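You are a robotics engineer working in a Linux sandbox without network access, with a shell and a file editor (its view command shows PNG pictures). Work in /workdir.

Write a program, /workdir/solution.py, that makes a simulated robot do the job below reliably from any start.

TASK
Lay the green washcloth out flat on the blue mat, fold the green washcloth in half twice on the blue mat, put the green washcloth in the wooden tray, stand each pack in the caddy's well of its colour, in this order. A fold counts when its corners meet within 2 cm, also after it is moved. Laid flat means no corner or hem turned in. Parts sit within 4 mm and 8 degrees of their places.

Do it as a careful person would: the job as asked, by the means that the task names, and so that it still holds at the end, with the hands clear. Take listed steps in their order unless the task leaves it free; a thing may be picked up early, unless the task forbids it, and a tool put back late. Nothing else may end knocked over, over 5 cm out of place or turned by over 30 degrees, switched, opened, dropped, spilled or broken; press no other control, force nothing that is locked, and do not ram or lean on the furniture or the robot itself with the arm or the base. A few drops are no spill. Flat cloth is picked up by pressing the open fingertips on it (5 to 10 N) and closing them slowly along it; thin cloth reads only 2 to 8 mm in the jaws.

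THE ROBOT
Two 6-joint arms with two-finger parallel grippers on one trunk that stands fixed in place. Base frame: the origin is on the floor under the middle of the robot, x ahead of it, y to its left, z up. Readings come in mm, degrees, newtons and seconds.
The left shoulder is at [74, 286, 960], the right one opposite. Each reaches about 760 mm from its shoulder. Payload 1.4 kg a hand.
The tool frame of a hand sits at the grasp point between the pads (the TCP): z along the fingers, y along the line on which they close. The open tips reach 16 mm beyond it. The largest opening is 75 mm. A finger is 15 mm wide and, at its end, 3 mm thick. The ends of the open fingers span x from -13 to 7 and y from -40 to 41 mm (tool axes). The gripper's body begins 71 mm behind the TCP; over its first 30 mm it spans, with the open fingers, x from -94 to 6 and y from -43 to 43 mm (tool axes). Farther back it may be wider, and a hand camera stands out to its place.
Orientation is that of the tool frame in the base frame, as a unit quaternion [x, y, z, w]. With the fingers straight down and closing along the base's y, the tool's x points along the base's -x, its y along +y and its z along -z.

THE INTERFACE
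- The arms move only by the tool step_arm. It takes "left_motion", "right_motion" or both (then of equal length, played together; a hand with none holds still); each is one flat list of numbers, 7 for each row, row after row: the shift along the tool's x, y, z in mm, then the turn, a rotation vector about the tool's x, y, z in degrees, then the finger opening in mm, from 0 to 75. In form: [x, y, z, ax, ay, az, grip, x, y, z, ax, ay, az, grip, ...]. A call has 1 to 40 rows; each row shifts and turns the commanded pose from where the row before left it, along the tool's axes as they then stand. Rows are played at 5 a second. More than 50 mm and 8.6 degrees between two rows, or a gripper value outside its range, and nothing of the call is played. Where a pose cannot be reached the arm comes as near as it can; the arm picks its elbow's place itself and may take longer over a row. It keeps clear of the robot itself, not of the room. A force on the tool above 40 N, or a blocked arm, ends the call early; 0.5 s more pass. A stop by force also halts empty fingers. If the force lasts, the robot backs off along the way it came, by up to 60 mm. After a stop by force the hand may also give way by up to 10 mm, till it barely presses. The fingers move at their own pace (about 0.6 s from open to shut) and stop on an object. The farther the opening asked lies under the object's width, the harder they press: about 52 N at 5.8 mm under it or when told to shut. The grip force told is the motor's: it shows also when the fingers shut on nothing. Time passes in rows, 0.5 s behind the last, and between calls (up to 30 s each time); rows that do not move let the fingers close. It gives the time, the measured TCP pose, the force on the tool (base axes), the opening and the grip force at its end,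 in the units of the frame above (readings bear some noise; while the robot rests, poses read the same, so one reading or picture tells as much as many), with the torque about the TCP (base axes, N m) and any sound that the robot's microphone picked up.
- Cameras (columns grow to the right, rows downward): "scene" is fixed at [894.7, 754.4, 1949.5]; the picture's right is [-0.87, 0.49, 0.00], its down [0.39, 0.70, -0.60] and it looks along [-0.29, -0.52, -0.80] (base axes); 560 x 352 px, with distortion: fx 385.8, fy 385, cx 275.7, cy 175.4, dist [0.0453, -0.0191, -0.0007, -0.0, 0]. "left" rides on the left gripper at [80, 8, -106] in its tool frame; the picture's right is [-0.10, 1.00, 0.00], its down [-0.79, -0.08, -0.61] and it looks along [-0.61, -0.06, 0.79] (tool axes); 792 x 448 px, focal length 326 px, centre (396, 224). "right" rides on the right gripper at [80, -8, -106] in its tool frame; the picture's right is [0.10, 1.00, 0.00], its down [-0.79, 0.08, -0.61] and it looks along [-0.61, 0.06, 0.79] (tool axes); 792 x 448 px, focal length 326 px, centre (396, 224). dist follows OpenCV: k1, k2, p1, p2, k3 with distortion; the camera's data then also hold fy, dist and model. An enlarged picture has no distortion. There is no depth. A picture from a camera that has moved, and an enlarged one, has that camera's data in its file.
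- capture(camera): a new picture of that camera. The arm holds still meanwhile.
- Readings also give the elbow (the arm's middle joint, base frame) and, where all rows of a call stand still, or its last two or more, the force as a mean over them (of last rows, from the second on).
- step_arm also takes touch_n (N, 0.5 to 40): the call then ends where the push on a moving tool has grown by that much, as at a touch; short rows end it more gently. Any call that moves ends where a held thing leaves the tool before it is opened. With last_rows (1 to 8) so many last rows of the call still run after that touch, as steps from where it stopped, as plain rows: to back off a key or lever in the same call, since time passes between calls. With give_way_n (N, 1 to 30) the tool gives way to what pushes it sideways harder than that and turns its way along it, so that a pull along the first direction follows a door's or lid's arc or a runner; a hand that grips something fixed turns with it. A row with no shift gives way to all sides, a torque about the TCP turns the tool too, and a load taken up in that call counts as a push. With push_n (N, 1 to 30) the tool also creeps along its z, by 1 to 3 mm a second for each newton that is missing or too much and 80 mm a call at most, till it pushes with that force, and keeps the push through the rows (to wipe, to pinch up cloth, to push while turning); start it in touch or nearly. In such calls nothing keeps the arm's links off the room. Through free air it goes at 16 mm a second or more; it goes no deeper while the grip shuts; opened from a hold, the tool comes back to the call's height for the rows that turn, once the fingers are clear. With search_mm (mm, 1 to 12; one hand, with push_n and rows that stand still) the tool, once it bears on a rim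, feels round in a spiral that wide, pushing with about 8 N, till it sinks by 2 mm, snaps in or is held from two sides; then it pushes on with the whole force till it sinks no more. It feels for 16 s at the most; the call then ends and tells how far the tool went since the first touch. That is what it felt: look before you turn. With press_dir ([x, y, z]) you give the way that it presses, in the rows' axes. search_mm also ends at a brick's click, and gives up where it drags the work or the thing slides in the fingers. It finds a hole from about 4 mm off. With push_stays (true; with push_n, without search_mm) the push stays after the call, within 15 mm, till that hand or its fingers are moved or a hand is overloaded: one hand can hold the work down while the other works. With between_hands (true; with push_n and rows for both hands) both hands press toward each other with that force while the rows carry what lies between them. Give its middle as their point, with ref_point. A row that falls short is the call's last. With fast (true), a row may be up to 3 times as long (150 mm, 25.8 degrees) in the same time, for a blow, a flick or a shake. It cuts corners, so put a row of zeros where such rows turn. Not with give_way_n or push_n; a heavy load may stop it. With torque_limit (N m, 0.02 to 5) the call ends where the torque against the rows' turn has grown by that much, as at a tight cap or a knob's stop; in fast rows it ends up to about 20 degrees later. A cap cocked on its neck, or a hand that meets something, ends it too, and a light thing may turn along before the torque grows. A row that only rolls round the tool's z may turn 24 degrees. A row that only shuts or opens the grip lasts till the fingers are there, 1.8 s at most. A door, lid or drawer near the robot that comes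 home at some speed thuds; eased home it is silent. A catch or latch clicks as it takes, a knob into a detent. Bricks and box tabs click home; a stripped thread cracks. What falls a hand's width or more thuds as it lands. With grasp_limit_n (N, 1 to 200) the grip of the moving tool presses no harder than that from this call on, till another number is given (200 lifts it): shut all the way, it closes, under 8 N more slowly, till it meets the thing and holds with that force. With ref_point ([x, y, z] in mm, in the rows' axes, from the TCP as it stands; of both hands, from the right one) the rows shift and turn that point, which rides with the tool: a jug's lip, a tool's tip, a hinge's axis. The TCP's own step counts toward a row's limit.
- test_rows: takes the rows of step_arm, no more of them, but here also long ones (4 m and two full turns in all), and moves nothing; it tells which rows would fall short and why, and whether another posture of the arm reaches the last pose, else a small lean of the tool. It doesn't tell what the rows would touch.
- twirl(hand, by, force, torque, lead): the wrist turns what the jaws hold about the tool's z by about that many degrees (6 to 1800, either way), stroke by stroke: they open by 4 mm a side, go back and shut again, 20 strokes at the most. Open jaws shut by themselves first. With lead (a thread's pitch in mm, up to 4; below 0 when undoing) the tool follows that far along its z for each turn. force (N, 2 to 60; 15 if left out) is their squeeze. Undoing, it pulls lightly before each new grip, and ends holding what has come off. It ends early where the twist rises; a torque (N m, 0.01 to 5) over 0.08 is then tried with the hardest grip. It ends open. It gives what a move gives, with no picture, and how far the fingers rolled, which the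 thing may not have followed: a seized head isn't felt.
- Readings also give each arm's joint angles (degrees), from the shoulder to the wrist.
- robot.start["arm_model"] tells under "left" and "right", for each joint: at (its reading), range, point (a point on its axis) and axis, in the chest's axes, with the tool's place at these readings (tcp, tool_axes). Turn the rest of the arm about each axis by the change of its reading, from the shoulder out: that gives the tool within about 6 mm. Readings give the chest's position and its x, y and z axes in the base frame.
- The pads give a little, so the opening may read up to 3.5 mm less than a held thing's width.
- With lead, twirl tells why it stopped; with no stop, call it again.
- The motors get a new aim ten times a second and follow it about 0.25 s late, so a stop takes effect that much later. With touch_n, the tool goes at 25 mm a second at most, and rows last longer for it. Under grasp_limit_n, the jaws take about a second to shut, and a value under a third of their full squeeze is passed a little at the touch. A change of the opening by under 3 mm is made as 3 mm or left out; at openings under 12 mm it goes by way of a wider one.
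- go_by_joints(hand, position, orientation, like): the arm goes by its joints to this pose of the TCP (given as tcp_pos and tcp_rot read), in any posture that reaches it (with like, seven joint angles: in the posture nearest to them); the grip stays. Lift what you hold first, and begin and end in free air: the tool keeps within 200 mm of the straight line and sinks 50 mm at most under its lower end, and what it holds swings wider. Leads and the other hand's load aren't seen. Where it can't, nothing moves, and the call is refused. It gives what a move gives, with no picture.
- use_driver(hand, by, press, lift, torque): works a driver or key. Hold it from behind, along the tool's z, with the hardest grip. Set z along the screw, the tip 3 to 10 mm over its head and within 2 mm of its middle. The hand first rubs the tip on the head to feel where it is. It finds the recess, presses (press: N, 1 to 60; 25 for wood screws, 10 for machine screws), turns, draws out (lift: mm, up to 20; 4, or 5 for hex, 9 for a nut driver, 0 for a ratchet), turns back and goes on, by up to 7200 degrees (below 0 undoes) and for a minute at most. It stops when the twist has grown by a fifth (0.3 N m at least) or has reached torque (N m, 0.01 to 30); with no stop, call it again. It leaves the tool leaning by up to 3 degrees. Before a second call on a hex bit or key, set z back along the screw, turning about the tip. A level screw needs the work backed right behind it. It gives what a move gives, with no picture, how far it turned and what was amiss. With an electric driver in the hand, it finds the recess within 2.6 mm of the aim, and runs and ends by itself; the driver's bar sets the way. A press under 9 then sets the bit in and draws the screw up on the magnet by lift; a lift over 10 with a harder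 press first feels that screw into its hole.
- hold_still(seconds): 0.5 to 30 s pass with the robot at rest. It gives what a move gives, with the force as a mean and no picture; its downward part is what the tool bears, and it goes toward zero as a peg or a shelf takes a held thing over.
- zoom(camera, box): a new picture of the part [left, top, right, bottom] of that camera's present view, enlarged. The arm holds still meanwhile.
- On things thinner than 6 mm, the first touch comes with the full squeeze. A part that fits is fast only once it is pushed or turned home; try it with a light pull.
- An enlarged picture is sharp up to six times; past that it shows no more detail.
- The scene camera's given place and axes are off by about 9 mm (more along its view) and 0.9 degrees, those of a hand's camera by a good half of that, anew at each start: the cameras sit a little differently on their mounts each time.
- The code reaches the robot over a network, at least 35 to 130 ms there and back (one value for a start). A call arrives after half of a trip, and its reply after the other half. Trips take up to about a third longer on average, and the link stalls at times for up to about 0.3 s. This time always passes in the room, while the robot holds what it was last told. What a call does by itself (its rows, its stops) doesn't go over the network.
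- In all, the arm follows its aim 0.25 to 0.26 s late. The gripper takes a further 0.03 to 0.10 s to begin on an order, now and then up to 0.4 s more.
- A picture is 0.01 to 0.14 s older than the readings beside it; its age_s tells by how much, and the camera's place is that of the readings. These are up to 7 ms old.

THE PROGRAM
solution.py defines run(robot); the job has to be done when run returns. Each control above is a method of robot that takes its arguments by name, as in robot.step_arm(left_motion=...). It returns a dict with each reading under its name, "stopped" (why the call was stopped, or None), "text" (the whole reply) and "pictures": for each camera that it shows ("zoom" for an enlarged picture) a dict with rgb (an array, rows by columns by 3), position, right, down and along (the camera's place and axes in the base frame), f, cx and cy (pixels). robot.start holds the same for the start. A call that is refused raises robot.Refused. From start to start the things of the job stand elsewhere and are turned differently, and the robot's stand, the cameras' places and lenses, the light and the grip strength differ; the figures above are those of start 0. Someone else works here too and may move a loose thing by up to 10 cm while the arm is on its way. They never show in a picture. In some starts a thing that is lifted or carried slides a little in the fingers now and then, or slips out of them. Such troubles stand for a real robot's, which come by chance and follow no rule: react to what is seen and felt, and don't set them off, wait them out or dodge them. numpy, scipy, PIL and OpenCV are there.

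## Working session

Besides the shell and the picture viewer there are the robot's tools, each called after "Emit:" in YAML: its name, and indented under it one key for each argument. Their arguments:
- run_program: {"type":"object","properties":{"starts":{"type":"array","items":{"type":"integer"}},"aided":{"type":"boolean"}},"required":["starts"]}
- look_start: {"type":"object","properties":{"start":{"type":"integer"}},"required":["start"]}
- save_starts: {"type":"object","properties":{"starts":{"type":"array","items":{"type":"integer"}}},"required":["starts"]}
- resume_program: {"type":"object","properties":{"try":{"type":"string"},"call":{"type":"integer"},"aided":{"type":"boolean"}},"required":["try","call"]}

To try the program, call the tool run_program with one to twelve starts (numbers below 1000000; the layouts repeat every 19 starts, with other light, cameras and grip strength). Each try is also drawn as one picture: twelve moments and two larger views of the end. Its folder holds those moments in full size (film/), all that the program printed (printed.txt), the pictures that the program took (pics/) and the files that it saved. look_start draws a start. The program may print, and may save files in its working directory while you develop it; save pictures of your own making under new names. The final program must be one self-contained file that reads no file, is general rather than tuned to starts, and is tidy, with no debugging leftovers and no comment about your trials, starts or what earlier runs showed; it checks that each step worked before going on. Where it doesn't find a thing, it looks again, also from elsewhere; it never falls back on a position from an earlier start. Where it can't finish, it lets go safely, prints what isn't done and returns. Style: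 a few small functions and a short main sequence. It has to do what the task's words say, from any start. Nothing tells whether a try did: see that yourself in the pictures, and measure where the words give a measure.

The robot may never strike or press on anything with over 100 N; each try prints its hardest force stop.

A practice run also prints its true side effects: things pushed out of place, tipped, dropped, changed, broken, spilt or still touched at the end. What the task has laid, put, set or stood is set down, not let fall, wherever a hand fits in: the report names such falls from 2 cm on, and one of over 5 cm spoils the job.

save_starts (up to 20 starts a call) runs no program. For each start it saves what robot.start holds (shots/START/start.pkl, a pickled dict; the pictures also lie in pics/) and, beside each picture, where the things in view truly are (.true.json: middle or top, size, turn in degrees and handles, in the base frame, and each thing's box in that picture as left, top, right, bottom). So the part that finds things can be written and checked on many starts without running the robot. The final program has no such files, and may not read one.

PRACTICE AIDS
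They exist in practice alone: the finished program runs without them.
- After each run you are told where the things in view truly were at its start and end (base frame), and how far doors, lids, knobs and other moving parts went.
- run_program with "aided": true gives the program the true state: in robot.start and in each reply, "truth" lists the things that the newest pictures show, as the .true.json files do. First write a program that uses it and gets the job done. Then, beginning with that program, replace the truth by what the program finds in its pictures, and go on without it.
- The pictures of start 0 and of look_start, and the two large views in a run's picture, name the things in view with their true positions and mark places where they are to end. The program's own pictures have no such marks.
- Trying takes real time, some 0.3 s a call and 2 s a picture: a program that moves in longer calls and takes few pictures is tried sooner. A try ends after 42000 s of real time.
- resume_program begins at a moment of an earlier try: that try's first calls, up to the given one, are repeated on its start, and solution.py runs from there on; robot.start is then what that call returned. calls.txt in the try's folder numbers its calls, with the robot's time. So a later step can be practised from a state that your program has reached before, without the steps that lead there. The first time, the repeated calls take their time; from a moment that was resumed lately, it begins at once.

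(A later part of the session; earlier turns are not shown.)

```bash
cd /workdir && cat src/a_core.py
```

```text
"""Flatten, fold and put away a washcloth, then stand six packs in the wells of their colour.

Lengths are in mm and angles in degrees. A pose is a pair (position, rotation matrix) in the base frame.
"""
import itertools

import cv2
import numpy as np
from scipy.ndimage import map_coordinates, minimum_filter1d
from scipy.optimize import least_squares
from scipy.spatial import cKDTree
from scipy.spatial.transform import Rotation

# ---------------------------------------------------------------- the robot and the things

JOINT_RANGE = np.array([[-148, 173], [-88, 118], [28, 175], [-88, 88], [2, 178], [-118, 118]], float)
UPPER_ARM, FOREARM, WRIST, HAND = 264.0, np.array([-60.0, 0, 245]), 74.0, np.array([44.0, 0, 166.3])
JOINT_LAG = np.array([0.26, 0.8, 0.7, 0.5, 0.4, 0.43])    # how far friction keeps a joint behind its aim
JOINT_PLAY = np.array([0.07, 0.0, 0.04, 0.0, 0.05, 0.0])
# An arm's errors: joint zeros (6), base shift (3), camera shift (3), camera turn (3), base lean (2).
USUAL_ERRORS = np.array([0, 0.9, -0.3] + [0] * 13 + [-0.8])
ERROR_SPREAD = np.array([0.4, 0.6, 0.6, 3, 3, 3, 10, 7, 8, 4, 4, 5, 0.5, 0.5, 0.5, 0.3, 0.3])
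TIP = np.array([0.0, 0, 16])                              # the fingers' end, in the tool frame
TABLE = 740.0
MAT_TOP, MAT_SIZE = TABLE + 1, np.array([416.0, 376.0])
UP = np.array([0, 0, 1.0])
PICTURE = np.array([792, 448])


class GiveUp(Exception):
    """A step could not be done."""


# ---------------------------------------------------------------- geometry

def turn(axis, degrees):
    c, s = np.cos(np.radians(degrees)), np.sin(np.radians(degrees))
    return np.array({'x': [[1, 0, 0], [0, c, -s], [0, s, c]],
                     'y': [[c, 0, s], [0, 1, 0], [-s, 0, c]],
                     'z': [[c, -s, 0], [s, c, 0], [0, 0, 1]]}[axis])


def facing(yaw, tilt=0.0):
    """The hand with level jaws, its fingers leaning by tilt from straight down toward the heading yaw."""
    return turn('z', yaw) @ turn('y', 180 - tilt)


def rotvec(matrix):
    return Rotation.from_matrix(matrix).as_rotvec(degrees=True)


def rotmat(vector):
    return Rotation.from_rotvec(vector, degrees=True).as_matrix()


def norm(v):
    return np.linalg.norm(v, axis=-1)


def unit(v):
    return v / (np.linalg.norm(v, axis=-1, keepdims=True) + 1e-12)


def heading(v):
    return np.degrees(np.arctan2(v[1], v[0]))


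def toward(degrees):
    return np.array([np.cos(np.radians(degrees)), np.sin(np.radians(degrees))])


def wrap(degrees, period=360):
    return (degrees + period / 2) % period - period / 2


def at(xy, z):
    return np.array([xy[0], xy[1], z], float)


def shifted(pose, shift):
    return pose[0] + shift, pose[1]


def between(a, b, part):
    return a[0] + (b[0] - a[0]) * part, a[1] @ rotmat(rotvec(a[1].T @ b[1]) * part)


def rows_between(a, b, shift, angle):
    return int(np.ceil(max(norm(b[0] - a[0]) / shift, norm(rotvec(a[1].T @ b[1])) / angle, 1) - 1e-6))


def within_range(q):
    return np.clip(q, JOINT_RANGE[:, 0] + 0.5, JOINT_RANGE[:, 1] - 0.5)


def rectangle(centre, size, yaw):
    corners = np.array([[-1, -1], [1, -1], [1, 1], [-1, 1]]) * np.asarray(size) / 2
    return np.asarray(centre)[:2] + corners @ turn('z', yaw)[:2, :2].T


# ---------------------------------------------------------------- one arm

class Arm:
    """An arm's kinematics, with the errors that lie between its readings and where it truly is."""

    def __init__(self, name):
        self.name, self.side = name, 1 if name == 'left' else -1
        self.base = np.array([60.0, 300.0 * self.side, 960.0])
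        self.errors = USUAL_ERRORS
        self.way = np.zeros(6)          # the way that each joint last turned
        self.lag, self.droop = JOINT_LAG, np.zeros(6)
        along, right = unit(np.array([-0.6095, -0.0605 * self.side, 0.7905])), [-0.0975 * self.side, 0.9952, 0]
        down = unit(np.cross(along, right))
        self.mount = np.array([80.0, 8 * self.side, -106]), np.array([np.cross(down, along), down, along]).T
        self.sightings, self.fingers, self.misses = [], [], []
        self.stopped = False
        self.joints = self.sent = self.aim = self.grip = self.width = self.force = self.lens = None

    def links(self, q):
        """Shoulder, elbow and the two wrist points, then the tool's pose."""
        R = turn('z', -self.side * q[0])
        points = [self.base + R[:, 0] * 20]
        for angle, link in zip(q[1:4], (UP * UPPER_ARM, FOREARM, UP * WRIST)):
            R = R @ turn('y', angle)
            points.append(points[-1] + R @ link)
        R = R @ turn('x', -self.side * (q[4] - 90)) @ turn('z', -self.side * q[5])
        return points, (points[-1] + R @ HAND, R)

    def forward(self, q):
        return self.links(q)[1]

    def inverse(self, pose):
        wrist = pose[0] - pose[1] @ HAND - self.base
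        azimuth = heading(wrist)
        R = turn('z', -azimuth) @ pose[1]
        pitch = heading([R[2, 2], R[0, 2]]) % 360
        R = turn('y', -pitch) @ R
        swing = heading([R[2, 2], -R[1, 2]])
        roll = heading((turn('x', -swing) @ R)[:, 0])
        span = np.array([wrist[2], norm(wrist[:2]) - 20]) - WRIST * toward(pitch)
        fore = norm(FOREARM)
        cosine = (span @ span - UPPER_ARM ** 2 - fore ** 2) / (2 * UPPER_ARM * fore)
        bend = np.degrees(np.arccos(np.clip(cosine, -1, 1)))
        shoulder = heading(span) - heading([UPPER_ARM, 0] + fore * toward(bend))
        elbow = bend + heading([FOREARM[2], -FOREARM[0]])
        return np.array([-self.side * azimuth, shoulder, elbow, pitch - shoulder - elbow,
                         90 - self.side * swing, -self.side * roll])

    def wrist_motor(self, pose):
        """Points round the end of the motor that stands out of the wrist."""
        (_, _, upper, wrist), _ = self.links(self.inverse(pose))
        along, side = unit(wrist - upper), at(toward(self.bearing(wrist) + 90), 0)
        return wrist + 90 * np.cross(along, side) + 31 * toward(np.arange(0, 360, 45)).T @ [along, side]

    def sag(self, q):
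        """How far the weight of the hand bends the elbow and the wrist."""
        points, (p, R) = self.links(q)
        out = toward(-self.side * q[0])
        hand = (p + R @ [-35, 0, -90])[:2] @ out
        elbow, wrist = points[1][:2] @ out, points[2][:2] @ out
        return np.array([0, 0, 0.002 * (hand - elbow) + 0.0025 * (wrist - elbow), 0.003 * (hand - wrist), 0, 0])

    def true_pose(self, q, way, errors):
        p, R = self.forward(q + errors[:6] + self.sag(q) - JOINT_PLAY * way)
        lean = turn('x', errors[15]) @ turn('y', errors[16])
        return self.base + errors[6:9] + lean @ (p - self.base), lean @ R

    def camera_mount(self, errors):
        return self.mount[0] + errors[9:12], rotmat(errors[12:15]) @ self.mount[1]

    def camera_pose(self, pose, errors=None):
        place, axes = self.camera_mount(self.errors if errors is None else errors)
        return pose[0] + pose[1] @ place, pose[1] @ axes

    def readings_for(self, pose):
        lean = turn('x', self.errors[15]) @ turn('y', self.errors[16])
        q = self.inverse((self.base + (pose[0] - self.base - self.errors[6:9]) @ lean, lean.T @ pose[1]))
        return q - self.errors[:6] - self.sag(q)

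    def reaches(self, pose, margin=3.0):
        q = self.readings_for(pose)
        return bool(np.all((q > JOINT_RANGE[:, 0] + margin) & (q < JOINT_RANGE[:, 1] - margin)))

    def leaned(self, pose):
        """The pose, leaned outward about the fingertips by as little as brings it within reach."""
        tip = pose[0] + pose[1] @ TIP
        axis = at(toward(self.bearing(tip) - 90), 0)
        for angle in np.arange(0, 70, 0.5):
            R = rotmat(axis * angle) @ pose[1]
            if self.reaches((tip - R @ TIP, R), 2):
                return tip - R @ TIP, R
        raise GiveUp(f'a place is out of the {self.name} hand\'s reach')

    def bearing(self, point):
        return heading(np.asarray(point)[:2] - self.base[:2])

    @property
    def pose(self):
        return self.true_pose(self.joints, self.way, self.errors)

    @property
    def tip(self):
        p, R = self.pose
        return p + R @ TIP

    def read(self, reply):
        read = np.array(reply[self.name + '_tcp_pos']), Rotation.from_quat(reply[self.name + '_tcp_rot']).as_matrix()
        told = np.delete(np.array(reply[self.name + '_joint angles'], float), 2)
        self.joints = least_squares(lambda q: np.r_[self.forward(q)[0] - read[0], (q - told) * 2], told).x
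        self.width, self.force = reply[self.name + '_gripper_width'], np.array(reply[self.name + '_force'])

    def forget_command(self):
        self.sent, self.aim = self.joints.copy(), self.pose

    def row_to(self, q):
        (p0, R0), (p1, R1) = self.forward(self.sent), self.forward(q)
        self.sent = q
        return [*(R0.T @ (p1 - p0)), *rotvec(R0.T @ R1), self.grip]


# ---------------------------------------------------------------- pictures

class View:
    """A picture together with the pose of its camera."""

    def __init__(self, picture, pose=None):
        self.rgb = np.ascontiguousarray(picture['rgb'])
        self.hsv = cv2.cvtColor(cv2.GaussianBlur(self.rgb, (0, 0), 0.8), cv2.COLOR_RGB2HSV)
        self.focal = np.array([picture['f'], picture.get('fy', picture['f'])])
        self.centre = np.array([picture['cx'], picture['cy']]) - 0.5
        self.place, self.axes = pose or (np.array(picture['position']),
                                         np.array([picture['right'], picture['down'], picture['along']]).T)

    def rays(self, pixels):
        """Directions in the camera's own axes."""
        flat = (np.asarray(pixels, float) - self.centre) / self.focal
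        return np.concatenate([flat, np.ones(flat.shape[:-1] + (1,))], -1)

    def on_level(self, pixels, z):
        rays = self.rays(pixels) @ self.axes.T
        return self.place + rays * ((z - self.place[2]) / np.minimum(rays[..., 2:], -1e-3))

    def pixels(self, points):
        local = (np.asarray(points, float) - self.place) @ self.axes
        return local[..., :2] / np.maximum(local[..., 2:], 1e-3) * self.focal + self.centre

    def inside(self, pixels, margin=0):
        return np.all((pixels >= margin) & (pixels <= np.array(self.rgb.shape[1::-1]) - 1 - margin), -1)

    def coloured(self, hue, spread, saturation, value=35):
        off = np.abs(wrap(self.hsv[..., 0].astype(float) - hue, 180))
        return (off <= spread) & (self.hsv[..., 1] >= saturation) & (self.hsv[..., 2] >= value)


def sample(image, pixels):
    return map_coordinates(image.astype(np.float32), [pixels[..., 1], pixels[..., 0]], order=1, mode='nearest')


def morph(mask, operation, size):
    disc = cv2.getStructuringElement(cv2.MORPH_ELLIPSE, (size, size))
    return cv2.morphologyEx(mask.astype(np.uint8), operation, disc) > 0


def outlines(mask, least_area):
    """The outer contours of a mask's blobs, the largest first."""
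    found, _ = cv2.findContours(mask.astype(np.uint8), cv2.RETR_EXTERNAL, cv2.CHAIN_APPROX_NONE)
    return [c[:, 0].astype(float) for c in sorted(found, key=cv2.contourArea, reverse=True)
            if cv2.contourArea(c) >= least_area]


def sharpen_outline(outline, image, reach=4.0):
    """Move each point of an outline to where the image falls most steeply outward; also gives the normals."""
    along = unit(np.roll(outline, -4, 0) - np.roll(outline, 4, 0))
    normals = np.c_[-along[:, 1], along[:, 0]]
    steps = np.arange(-reach, reach + 0.1, 0.25)
    fall = -np.gradient(sample(image, outline[:, None] + normals[:, None] * steps[:, None]), axis=1)
    weight = np.clip(fall - 0.5 * fall.max(1, keepdims=True), 0, None) + 1e-9
    return outline + normals * ((weight @ steps) / weight.sum(1))[:, None], normals


# ---------------------------------------------------------------- moving

class Rig:
    """Both arms, moved in true poses."""

    def __init__(self, robot):
        self.robot = robot
        self.left, self.right = self.arms = Arm('left'), Arm('right')
        for arm in self.arms:
            arm.read(robot.start)
            arm.forget_command()
            arm.grip = min(75.0, arm.width)
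            arm.lens = {key: robot.start['pictures'][arm.name][key] for key in ('f', 'cx', 'cy')}
        self.mat = None     # x, y and yaw
        self.wall = self.tray = None

    def other(self, arm):
        return self.right if arm is self.left else self.left

    def wall_room(self, arm, pose, width):
        points = np.concatenate([*hand_points(pose, width), arm.wrist_motor(pose)])
        return np.inf if self.wall is None else self.wall.distance(points).min()

    def play(self, rows, **options):
        """Play rows; tells whether all of them ran as given."""
        for first in range(0, len(next(iter(rows.values()))), 40):
            motions = {arm.name + '_motion': [float(x) for row in part[first:first + 40] for x in row]
                       for arm, part in rows.items()}
            self.reply = self.robot.step_arm(**motions, **options)
            for arm in self.arms:
                arm.read(self.reply)
            astray = [arm for arm in rows if first + 40 >= len(rows[arm])
                      and np.abs(arm.sent - arm.joints).max() > 6 and not options]
            if self.reply['stopped'] or 'short' in self.reply['text'] or astray:
                for arm in rows:
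                    arm.forget_command()
                    arm.stopped = True
                return False
        return True

    def follow(self, paths, rest=0, grip=None, **options):
        """Play one row for each set of joint readings, aiming ahead of each joint by its friction.

        Given a grip, the jaws go evenly to that opening on the way.
        """
        goals = {}
        for arm, path in paths.items():
            goals[arm], last = [], arm.readings_for(arm.aim)
            for q in map(within_range, path):
                arm.way = np.clip(arm.way + (q - last) / 0.1, -1, 1)
                goals[arm].append(within_range(q + arm.droop + (arm.lag + JOINT_PLAY) * arm.way))
                last = q
            goals[arm] += ([goals[arm][-1]] + [within_range(last + arm.droop + JOINT_PLAY * arm.way)] * rest)[:rest]
            arm.aim = arm.true_pose(last, 0, arm.errors)
        rows = {arm: [] for arm in paths}
        for done, step in enumerate(zip(*goals.values())):
            parts = max(rows_between(arm.forward(arm.sent), arm.forward(q), 46, 8) for arm, q in zip(goals, step))
            for arm, q in zip(goals, step):
                if grip is not None:
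                    arm.grip = grip + (arm.grip - grip) * (1 - 1 / max(1, len(paths[arm]) - done))
                rows[arm] += [arm.row_to(q) for q in np.linspace(arm.sent, q, parts + (parts > 1) + 1)[1:]]
        return self.play(rows, **options)

    def move(self, routes, step=25.0, rest=0, **options):
        """Take hands along straight lines through their lists of poses, in step with each other."""
        paths = {arm: [] for arm in routes}
        last = {arm: arm.aim for arm in routes}
        for poses in zip(*routes.values()):
            goal = dict(zip(routes, poses))
            count = max(rows_between(last[arm], goal[arm], step, 5.5) for arm in routes)
            for arm in routes:
                paths[arm] += [arm.readings_for(arm.leaned(between(last[arm], goal[arm], (k + 1) / count)))
                               for k in range(count)]
            last = goal
        return self.follow(paths, rest, **options)

    def swing(self, goals, step=36.0, rest=2):
        """Take hands to poses by turning their joints evenly, without dipping or nearing the wall on the way."""
        for arm in goals:
            self.renew_command(arm)
            arm.lag, arm.droop = JOINT_LAG, np.zeros(6)
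        ends = {arm: (arm.readings_for(arm.aim), arm.readings_for(arm.leaned(pose))) for arm, pose in goals.items()}
        count = 1
        for arm, (a, b) in ends.items():
            poses = [arm.forward(q) for q in np.linspace(a, b, 11)]
            for (p0, R0), (p1, R1) in zip(poses, poses[1:]):
                count = max(count, 10 * norm(p1 - p0) / step, 10 * norm(rotvec(R0.T @ R1)) / 5.5)
        paths = {}
        for arm, (a, b) in ends.items():
            path = np.linspace(a, b, int(np.ceil(count)) + 1)
            poses = [arm.true_pose(q, 0, arm.errors) for q in path]
            room = np.array([[0, min(25, self.wall_room(arm, pose, arm.grip)), pose[0][2]] for pose in poses])
            lacks = np.maximum(0, np.linspace(room[0], room[-1], len(room)) - room)
            paths[arm] = [q if norm(lack) < 1 else arm.readings_for(arm.leaned(shifted(pose, lack)))
                          for q, pose, lack in zip(path, poses, lacks)][1:]
        return self.follow(paths, rest)

    def renew_command(self, arm):
        """After a stop the robot's own commanded pose is unknown: set it anew."""
        if arm.stopped:
            p, R = arm.forward(arm.sent)
            try:
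                arm.read(self.robot.go_by_joints(hand=arm.name, position=p.tolist(),
                                                 orientation=Rotation.from_matrix(R).as_quat().tolist()))
                arm.stopped = False
            except self.robot.Refused:
                pass

    def settle(self, arms, within=1.5, tries=4):
        """Nudge the joints until the fingertips are where they were aimed, learning their friction and load."""
        for _ in range(tries):
            off = [arm for arm in arms if norm(arm.tip - arm.aim[0] - arm.aim[1] @ TIP) > within]
            if not off:
                return True
            rows = {}
            for arm in off:
                miss = np.clip(arm.readings_for(arm.aim) + JOINT_PLAY * arm.way - arm.joints, -0.8, 0.8)
                arm.droop = np.clip(arm.droop + 0.45 * miss * arm.way ** 2, -1, 1)
                arm.lag = np.clip(arm.lag + 0.45 * miss * arm.way, 0.3 * JOINT_LAG, 1.8 * JOINT_LAG)
                push = np.clip(miss / 0.12, -1, 1) ** 3
                arm.way = np.where(np.abs(push) > 0.5, np.sign(miss), arm.way)
                goal = arm.readings_for(arm.aim) + arm.droop + JOINT_PLAY * arm.way
                rows[arm] = [arm.row_to(within_range(q)) for q in [goal + arm.lag * push] * 3 + [goal]]
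            self.play(rows)
        return False

    def set_grip(self, arms, width, rows=1, **options):
        """Bring the jaws to an opening, evenly over so many rows."""
        steps = {arm: np.linspace(arm.grip, width, rows + 1)[1:] for arm in arms}
        for arm in arms:
            arm.grip = width
        sway = 0.6 * (-1) ** np.arange(rows + rows % 2)     # rows that do not move would each wait for the fingers
        return self.play({arm: [[x, 0, 0, 0, 0, 0, w] for x, w in zip([*sway, 0], [*steps[arm], width, width])]
                          for arm in arms}, **options)

    def look(self, arm, box=None):
        if box is None:
            picture = self.robot.capture(camera=arm.name)['pictures'][arm.name]
        else:
            picture = self.robot.zoom(camera=arm.name, box=[int(x) for x in box])['pictures']['zoom']
        view = View(picture, arm.camera_pose(arm.pose))
        view.arm, view.joints, view.way, view.width = arm, arm.joints.copy(), arm.way.copy(), arm.width
        return view
```

```bash
cd /workdir && cat src/c_room.py src/c_sight.py src/d_pinch.py src/i_main.py
```

```text
# ---------------------------------------------------------------- keeping clear

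class Block:
    """An upright box with rounded edges that stands on the table; a cylinder has no size, only a radius."""

    def __init__(self, centre, top, size=(0, 0), yaw=0.0, radius=0.0):
        self.centre, self.top, self.radius = np.array(centre[:2], float), top, radius
        self.size, self.yaw = np.array(size, float), yaw

    def distance(self, points):
        out = np.abs((points[..., :2] - self.centre) @ turn('z', self.yaw)[:2, :2]) - self.size / 2
        side = norm(np.maximum(out, 0)) + np.minimum(out.max(-1), 0) - self.radius
        above = points[..., 2] - self.top
        return np.where((side > 0) & (above > 0), np.hypot(side, above), np.maximum(side, above))


TRUNK = [Block((-338, 0), 855, (1000, 850)), Block((60, 300), 1026, radius=64), Block((60, -300), 1026, radius=64)]


def box_points(xs, ys, zs, step=14):
    axes = [np.linspace(a, b, int(np.ceil(abs(b - a) / step)) + 1) for a, b in (xs, ys, zs)]
    return np.array(list(itertools.product(*axes)))


def hand_shape(width, shapes={}):
    """Points of the fingers and of the rest of the hand, in the tool frame."""
    half = int(np.ceil(width / 2))
    if half not in shapes:
        finger = np.concatenate([box_points((back, 7), (half, half + thick), (z, z), 9) for z, back, thick in
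                                 ((16, -7, 3), (5, -12, 4), (-8, -17, 7), (-22, -23, 11), (-36, -32, 15), (-50, -42, 19))])
        wide = max(45, half + 24)
        body = np.concatenate([box_points((-94, 7), (-wide, wide), (-62, -62)), box_points((-94, 7), (-wide, wide), (-90, -90), 25),
                               box_points((-78, -10), (-34, 34), (-200, -115), 34), box_points((-10, 76), (0, 0), (-122, -122)),
                               box_points((72, 102), (-22, 22), (-130, -98), 16)])
        shapes[half] = np.concatenate([finger, finger * [1, -1, 1]]), body
    return shapes[half]


def hand_points(pose, width):
    return [pose[0] + part @ pose[1].T for part in hand_shape(width)]


def clearance(pose, width, blocks):
    """The least distance from a hand to the blocks, and from all but its fingers to the table; none near the trunk."""
    fingers, body = hand_points(pose, width)
    points = np.concatenate([fingers, body])
    needed = np.where((points - pose[0]) @ pose[1][:, 0] > 10, 6, 23)      # the camera may come closer
    if any((block.distance(points) < needed).any() for block in TRUNK):
        return -100.0
    return min([body[:, 2].min() - TABLE] + [block.distance(points).min() for block in blocks])


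def tip_pose(point, z, R):
    """The pose that has the fingertips over a point, their lowest corner at the height z."""
    return at(point, z + 6.5 * abs(R[2, 0])) - R @ TIP, R


def leaning(arm, point, heights, yaw, least=0, most=80, roll=0):
    """The most upright hand of this heading and roll that reaches the point at all the heights; None if none does."""
    away = 1 if abs(wrap(yaw - arm.bearing(point))) <= 90 else -1
    for tilt in range(least, most + 1, 3):
        R = turn('z', yaw) @ turn('x', roll) @ facing(0, away * tilt)
        if all(arm.reaches(tip_pose(point, z, R)) for z in heights):
            return R
    return None


def tilt_of(R):
    return np.degrees(np.arccos(np.clip(-R[2, 2], -1, 1)))


def yaw_of(R):
    return heading(R[:, 1]) - 90


def hand_poses(arm, point, heights, yaw, blocks, width, slack=60, period=360):
    """Hand orientations that work at a point, as (cost, R): the nearer the heading and the more upright, the cheaper."""
    found = []
    for flip, off in itertools.product(range(0, 360, period), range(-slack, slack + 1, 15)):
        R = leaning(arm, point, heights, yaw + flip + off)
        if R is not None and all(clearance(tip_pose(point, z, R), width, blocks) > 9 for z in heights):
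            roll = abs(wrap(yaw_of(R) - arm.bearing(point)))
            found.append((abs(off) + 0.6 * tilt_of(R) + 0.3 * max(0, roll - 60), R))
    return sorted(found, key=lambda item: item[0])


# ---------------------------------------------------------------- looking at the table

def covered_by(view, parts, margin):
    """The pixels within the hulls of sets of points."""
    mask = np.zeros(view.rgb.shape[:2], np.uint8)
    for part in parts:
        cv2.fillConvexPoly(mask, cv2.convexHull(np.clip(view.pixels(part), -9000, 9000).astype(np.int32)), 1)
    return morph(mask, cv2.MORPH_DILATE, 2 * margin + 1)


def hidden_by_hand(view, margin=6):
    """The pixels that the camera's own hand may cover."""
    if not hasattr(view, 'arm'):
        return np.zeros(view.rgb.shape[:2], bool)
    place, axes = view.arm.camera_mount(view.arm.errors)
    fingers, body = hand_shape(view.width)
    parts = (*np.split(fingers, 2), body[body[:, 2] > -95])
    return covered_by(view, [view.place + (part - place) @ axes @ view.axes.T for part in parts], margin)


def find_wall(rig, views):
    """The pale blue wall on the robot's right stands where the table's warm colour ends."""
    grid = level_grid(rig.mat[:2] + [-120, -800], rig.mat[:2] + [300, -200], 4.0, TABLE)
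    warmth = []
    for view in views:
        red, blue = (sample(view.rgb[..., k], view.pixels(grid)) + 1 for k in (0, 2))
        warmth.append(np.ma.array(np.log(red / blue), mask=~seen_on(view, ~hidden_by_hand(view), grid)))
    profile = np.ma.median(np.ma.concatenate(warmth), 0)
    cool, warm = np.percentile(profile.compressed(), [15, 85])
    gain = np.cumsum((profile - 0.65 * cool - 0.35 * warm).filled(0))
    rig.wall = Block([0, grid[0, gain.argmin(), 1] - 1000], 3000, (4000, 2000))


def viewpoint(rig, arm, point, yaw, distance):
    """A steep view of a point from a heading, with the point clear of the fingers; None if out of reach."""
    for tilt, nearer in itertools.product((0, 5, -5, 10, -10, 15, -15, 20, -20, 25, 30, 35), (1, 0.88)):
        R = facing(yaw, tilt)
        pose = point - facing(yaw, tilt + 22)[:, 2] * distance * nearer - R @ arm.mount[0], R
        if (arm.reaches(pose, 5) and pose[0][0] > 190 and pose[0][2] > 900 and arm.side * pose[0][1] > -60
                and clearance(pose, 0, []) > 40 and rig.wall_room(arm, pose, 0) > 40):
            return pose
    return None


def viewpoints(rig, arm, point, count, distance):
    """Views of a point from headings that lie far apart, the nearest to the hand first."""
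    found = [viewpoint(rig, arm, point, arm.bearing(point) + off, distance) for off in range(-75, 76, 15)]
    found = [pose for pose in found if pose]
    found = [pose for pose in found if tilt_of(pose[1]) < min(tilt_of(R) for _, R in found) + 16]
    picks = np.linspace(0, len(found) - 1, count) if count > 1 else [(len(found) - 1) / 2]
    found = [found[k] for k in np.unique(np.round(picks).astype(int))] if found else []
    turns = [norm(arm.readings_for(pose) - arm.joints) for pose in found]
    return found[::-1] if turns and turns[-1] < turns[0] else found


def survey(rig, arm, point, count=2, distance=470.0):
    views, arm.grip = [], 0.0
    for pose in viewpoints(rig, arm, point, count, distance):
        rig.swing({arm: pose})
        views.append(rig.look(arm))
    return views


def blank_view(arm, pose, width=0.0):
    view = View({'rgb': np.zeros((*PICTURE[::-1], 3), np.uint8), **arm.lens}, arm.camera_pose(pose))
    view.arm, view.width = arm, width
    return view


def close_look(rig, arm, points):
    """An enlarged picture that holds the points, or the plain one where they fill it."""
    pixels = blank_view(arm, arm.pose).pixels(points)
    low, high = pixels.min(0), pixels.max(0)
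    size = PICTURE * np.clip(((high - low) / PICTURE).max(), 1 / 6, 1)
    corner = np.clip((low + high - size) / 2, 0, PICTURE - size)
    return rig.look(arm, None if size[0] > 0.7 * PICTURE[0] else [*corner, *(corner + size)])


def climb(score, start, steps, rounds=4):
    """The parameters near the start that score best, by ever finer grids; score takes rows of parameters."""
    pattern = np.array(list(itertools.product((0, -1, 1, -2, 2)[:5 if len(start) < 4 else 3], repeat=len(start))))
    best, steps = np.array(start, float), np.array(steps, float)
    for _ in range(rounds):
        scores = score(best + pattern * steps)
        best, steps = best + pattern[scores.argmax()] * steps, steps * (0.5 if len(start) < 4 else 0.7)
    return best, scores.max()


# ---------------------------------------------------------------- handling the cloth

HOVER = TABLE + 75
PINCH_HEIGHTS = (TABLE - 5, HOVER)


def on_mat(rig, ideal, size):
    """The place nearest to the ideal one where a rectangle of this size lies well within the mat."""
    axes, room = turn('z', rig.mat[2])[:2, :2], (MAT_SIZE - size) / 2 - 12
    return rig.mat[:2] + axes @ np.clip((ideal - rig.mat[:2]) @ axes, -room, room)


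def cloth_blocks(rig):
    """What the hands keep clear of while they work on the cloth: the packs' side of the table and the tray's walls."""
    walls = [Block(rig.tray.centre + (TRAY / 2 - 3) * toward(rig.tray.yaw + k), TRAY_TOP, (6, TRAY), rig.tray.yaw + k)
             for k in range(0, 360, 90)]
    return [Block(rig.mat[:2] + 485 * toward(rig.mat[2] - 90), 855, (1500, 600), rig.mat[2])] + walls


def holds(arm):
    return arm.grip == 0 and arm.width > 0.9


def softness(arm, point):
    """By how many mm an arm yields to a newton from below."""
    return np.clip((norm(point - arm.base[:2]) / 330) ** 1.6, 0.5, 1.6)


def press(rig, spots, layers):
    """Lower the fingertips onto so many layers until each hand presses with about 7 N; gives the heights aimed at."""
    heights = {arm: MAT_TOP + 2.5 * layers - 5 * softness(arm, p) for arm, (p, _) in spots.items()}
    for _ in range(4):
        rig.move({arm: [tip_pose(p, heights[arm], R)] for arm, (p, R) in spots.items()}, 7)
        if all(arm.force[2] > 6.2 for arm in spots):
            break
        for arm, (p, _) in spots.items():
            heights[arm] -= np.clip((7.5 - arm.force[2]) * softness(arm, p), 0, 4)
    return heights


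def hover(rig, spots, width):
    """Bring open hands over their spots, each given as (point, orientation); an idle hand is parked first."""
    for arm in rig.arms:
        if arm not in spots and norm(arm.aim[0] - parked(arm)[0]) > 30:
            rig.swing({arm: parked(arm)})
        arm.grip = width if arm in spots else arm.grip
    return rig.swing({arm: tip_pose(p, HOVER, R) for arm, (p, R) in spots.items()})


def work_jaws(rig, arms, width, rows, still=None):
    """Open or shut the jaws slowly; given a point, the finger nearer to it stays in its place."""
    if still is None:
        return rig.set_grip(arms, width, rows)
    ends = {}
    for arm in arms:
        jaws = arm.aim[1][:, 1] * np.sign(arm.aim[1][:2, 1] @ (still - arm.tip[:2]))
        ends[arm] = [shifted(arm.aim, jaws * (arm.width - max(width, 5)) / 2)]
    travel = max(norm(end[0] - arm.aim[0]) for arm, (end,) in ends.items())
    return rig.move(ends, travel / rows + 0.01, rest=1, grip=width)


def pinch(rig, spots, still=None, layers=1):
    """Press the open fingertips on the cloth, close them slowly and ease off; tells whether all hands hold."""
    rig.move({arm: [tip_pose(p, TABLE + 28, R)] for arm, (p, R) in spots.items()}, 20, rest=2)
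    rig.settle(spots, 2.0, 1)
    press(rig, spots, layers)
    if not work_jaws(rig, spots, 0, 12, still):
        rig.set_grip(spots, 0, rows=2)
    rig.move({arm: [tip_pose(arm.tip, TABLE + 14, R)] for arm, (_, R) in spots.items()}, 8)
    return all(holds(arm) for arm in spots)


def let_go(rig, arms, width=30.0, still=None):
    work_jaws(rig, arms, width, 4, still)
    rig.move({arm: [shifted(arm.aim, UP * 25), shifted(arm.aim, UP * max(30, HOVER + 35 - arm.tip[2]))] for arm in arms}, 15)


def slip_out(rig, arm, width):
    """Open a leaning hand without pressing its lower finger down, and draw it back along its fingers."""
    jaws = arm.aim[1][:, 1]
    arm.grip = width
    rig.move({arm: [shifted(arm.aim, jaws * np.clip(3 * jaws[2], -1, 1) * (width - arm.width) / 2)]}, 4, rest=2)
    back = -35 * arm.aim[1][:, 2]
    rig.move({arm: [shifted(arm.aim, back * [1.3, 1.3, 1]), shifted(arm.aim, back + UP * 60)]}, 12)


def set_down(rig, arms):
    """After a miss or a slip: take the empty hands away, and lay down what the others still hold."""
    for arm in sorted(arms, key=holds):
        if holds(arm) and arm.tip[2] > TABLE + 35:
            spot = on_mat(rig, np.array([350, 130 * arm.side]), 100)
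            rig.swing({arm: tip_pose(spot, TABLE + 20, facing(arm.bearing(spot)))}, 22)
        let_go(rig, [arm], max(30.0, arm.grip))
        rig.swing({arm: parked(arm)})
    return False


def carry_hem(rig, span, way, stops, step=25.0, rest=1):
    """Carry a hem with both hands, so far apart, through stops given as its (middle, yaw, height over the table)."""
    routes = {arm: [] for arm in rig.arms}
    try:
        for arm, (middle, yaw, height) in itertools.product(rig.arms, stops):
            point, R = middle + arm.side * span / 2 * toward(yaw + 90), facing(yaw - 10 * arm.side * way)
            lean = tilt_of(arm.leaned(tip_pose(point, TABLE + height, R))[1])     # lifts the cloth's edge, and so all of it
            routes[arm].append(tip_pose(point, TABLE + height - 1.4 * lean * np.clip(height / 200 - 0.2, 0, 1), R))
        return rig.move(routes, step, rest) and all(holds(arm) for arm in rig.arms)
    except GiveUp:
        return False


def slide(rig, cloth, goal, turned):
    """Press the open fingertips on the cloth, and slide it to a goal while turning it by so many degrees."""
    plans, long = [], turn('z', cloth.yaw)[:2, cloth.size.argmax()] * cloth.size.max()
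    for arm, along, off in itertools.product(rig.arms, (0, -0.14, 0.14, -0.27, 0.27), range(-60, 61, 15)):
        ends = cloth.centre + along * long, goal + along * turn('z', turned)[:2, :2] @ long
        yaw = arm.bearing(cloth.centre) + off - turned / 2
        Rs = [leaning(arm, point, PINCH_HEIGHTS, yaw + part * turned, most=48) for part, point in enumerate(ends)]
        if all(R is not None and clearance(tip_pose(point, TABLE, R), 70, cloth_blocks(rig)) > 9 for point, R in zip(ends, Rs)):
            plans.append((max(map(tilt_of, Rs)) + 80 * abs(along) + 0.1 * abs(off), arm, ends, Rs))
    if not plans:
        return False
    _, arm, ends, Rs = min(plans, key=lambda plan: plan[0])
    hover(rig, {arm: (ends[0], Rs[0])}, 70)
    height = press(rig, {arm: (ends[0], Rs[0])}, 2)[arm]
    last = tip_pose(ends[1], height + 7 * (softness(arm, ends[0]) - softness(arm, ends[1])), Rs[1])
    rig.move({arm: [last]}, 10, rest=1)
    rig.move({arm: [shifted(last, UP * 25), shifted(last, UP * 100)]}, 15)
    return True


# ---------------------------------------------------------------- the job

def stand_down(rig):
    """Set down on the mat whatever a hand still holds, and take both hands out of the way."""
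    for arm in rig.arms:
        if holds(arm) and rig.mat is not None:
            above = at(on_mat(rig, np.array([400, 100 * arm.side]), 100), PACKS_TOP + 90), arm.aim[1]
            rig.move({arm: [lifted(arm, arm.aim, above[0][2])]}, 18)
            rig.swing({arm: above}, 25)
            rig.move({arm: [(at(above[0], TABLE + 25), above[1])]}, 10, touch_n=8)
            let_go(rig, [arm], min(75.0, arm.width + 25))
        rig.move({arm: [lifted(arm, arm.aim, PACKS_TOP + 50)]}, 18)
        rig.swing({arm: parked(arm)})


def run(robot):
    rig = Rig(robot)
    undone = ['fold the washcloth and put it in the tray', 'stand the packs in their wells']
    try:
        views = calibrate(rig)
        find_wall(rig, views)
        see_tray(rig, views)
        put_cloth_away(rig)
        undone.pop(0)
        stand_packs(rig)
        print('All done.')
    except (GiveUp, robot.Refused) as trouble:
        print(f'Not done: {"; ".join(undone)} ({trouble}).')
    stand_down(rig)
```

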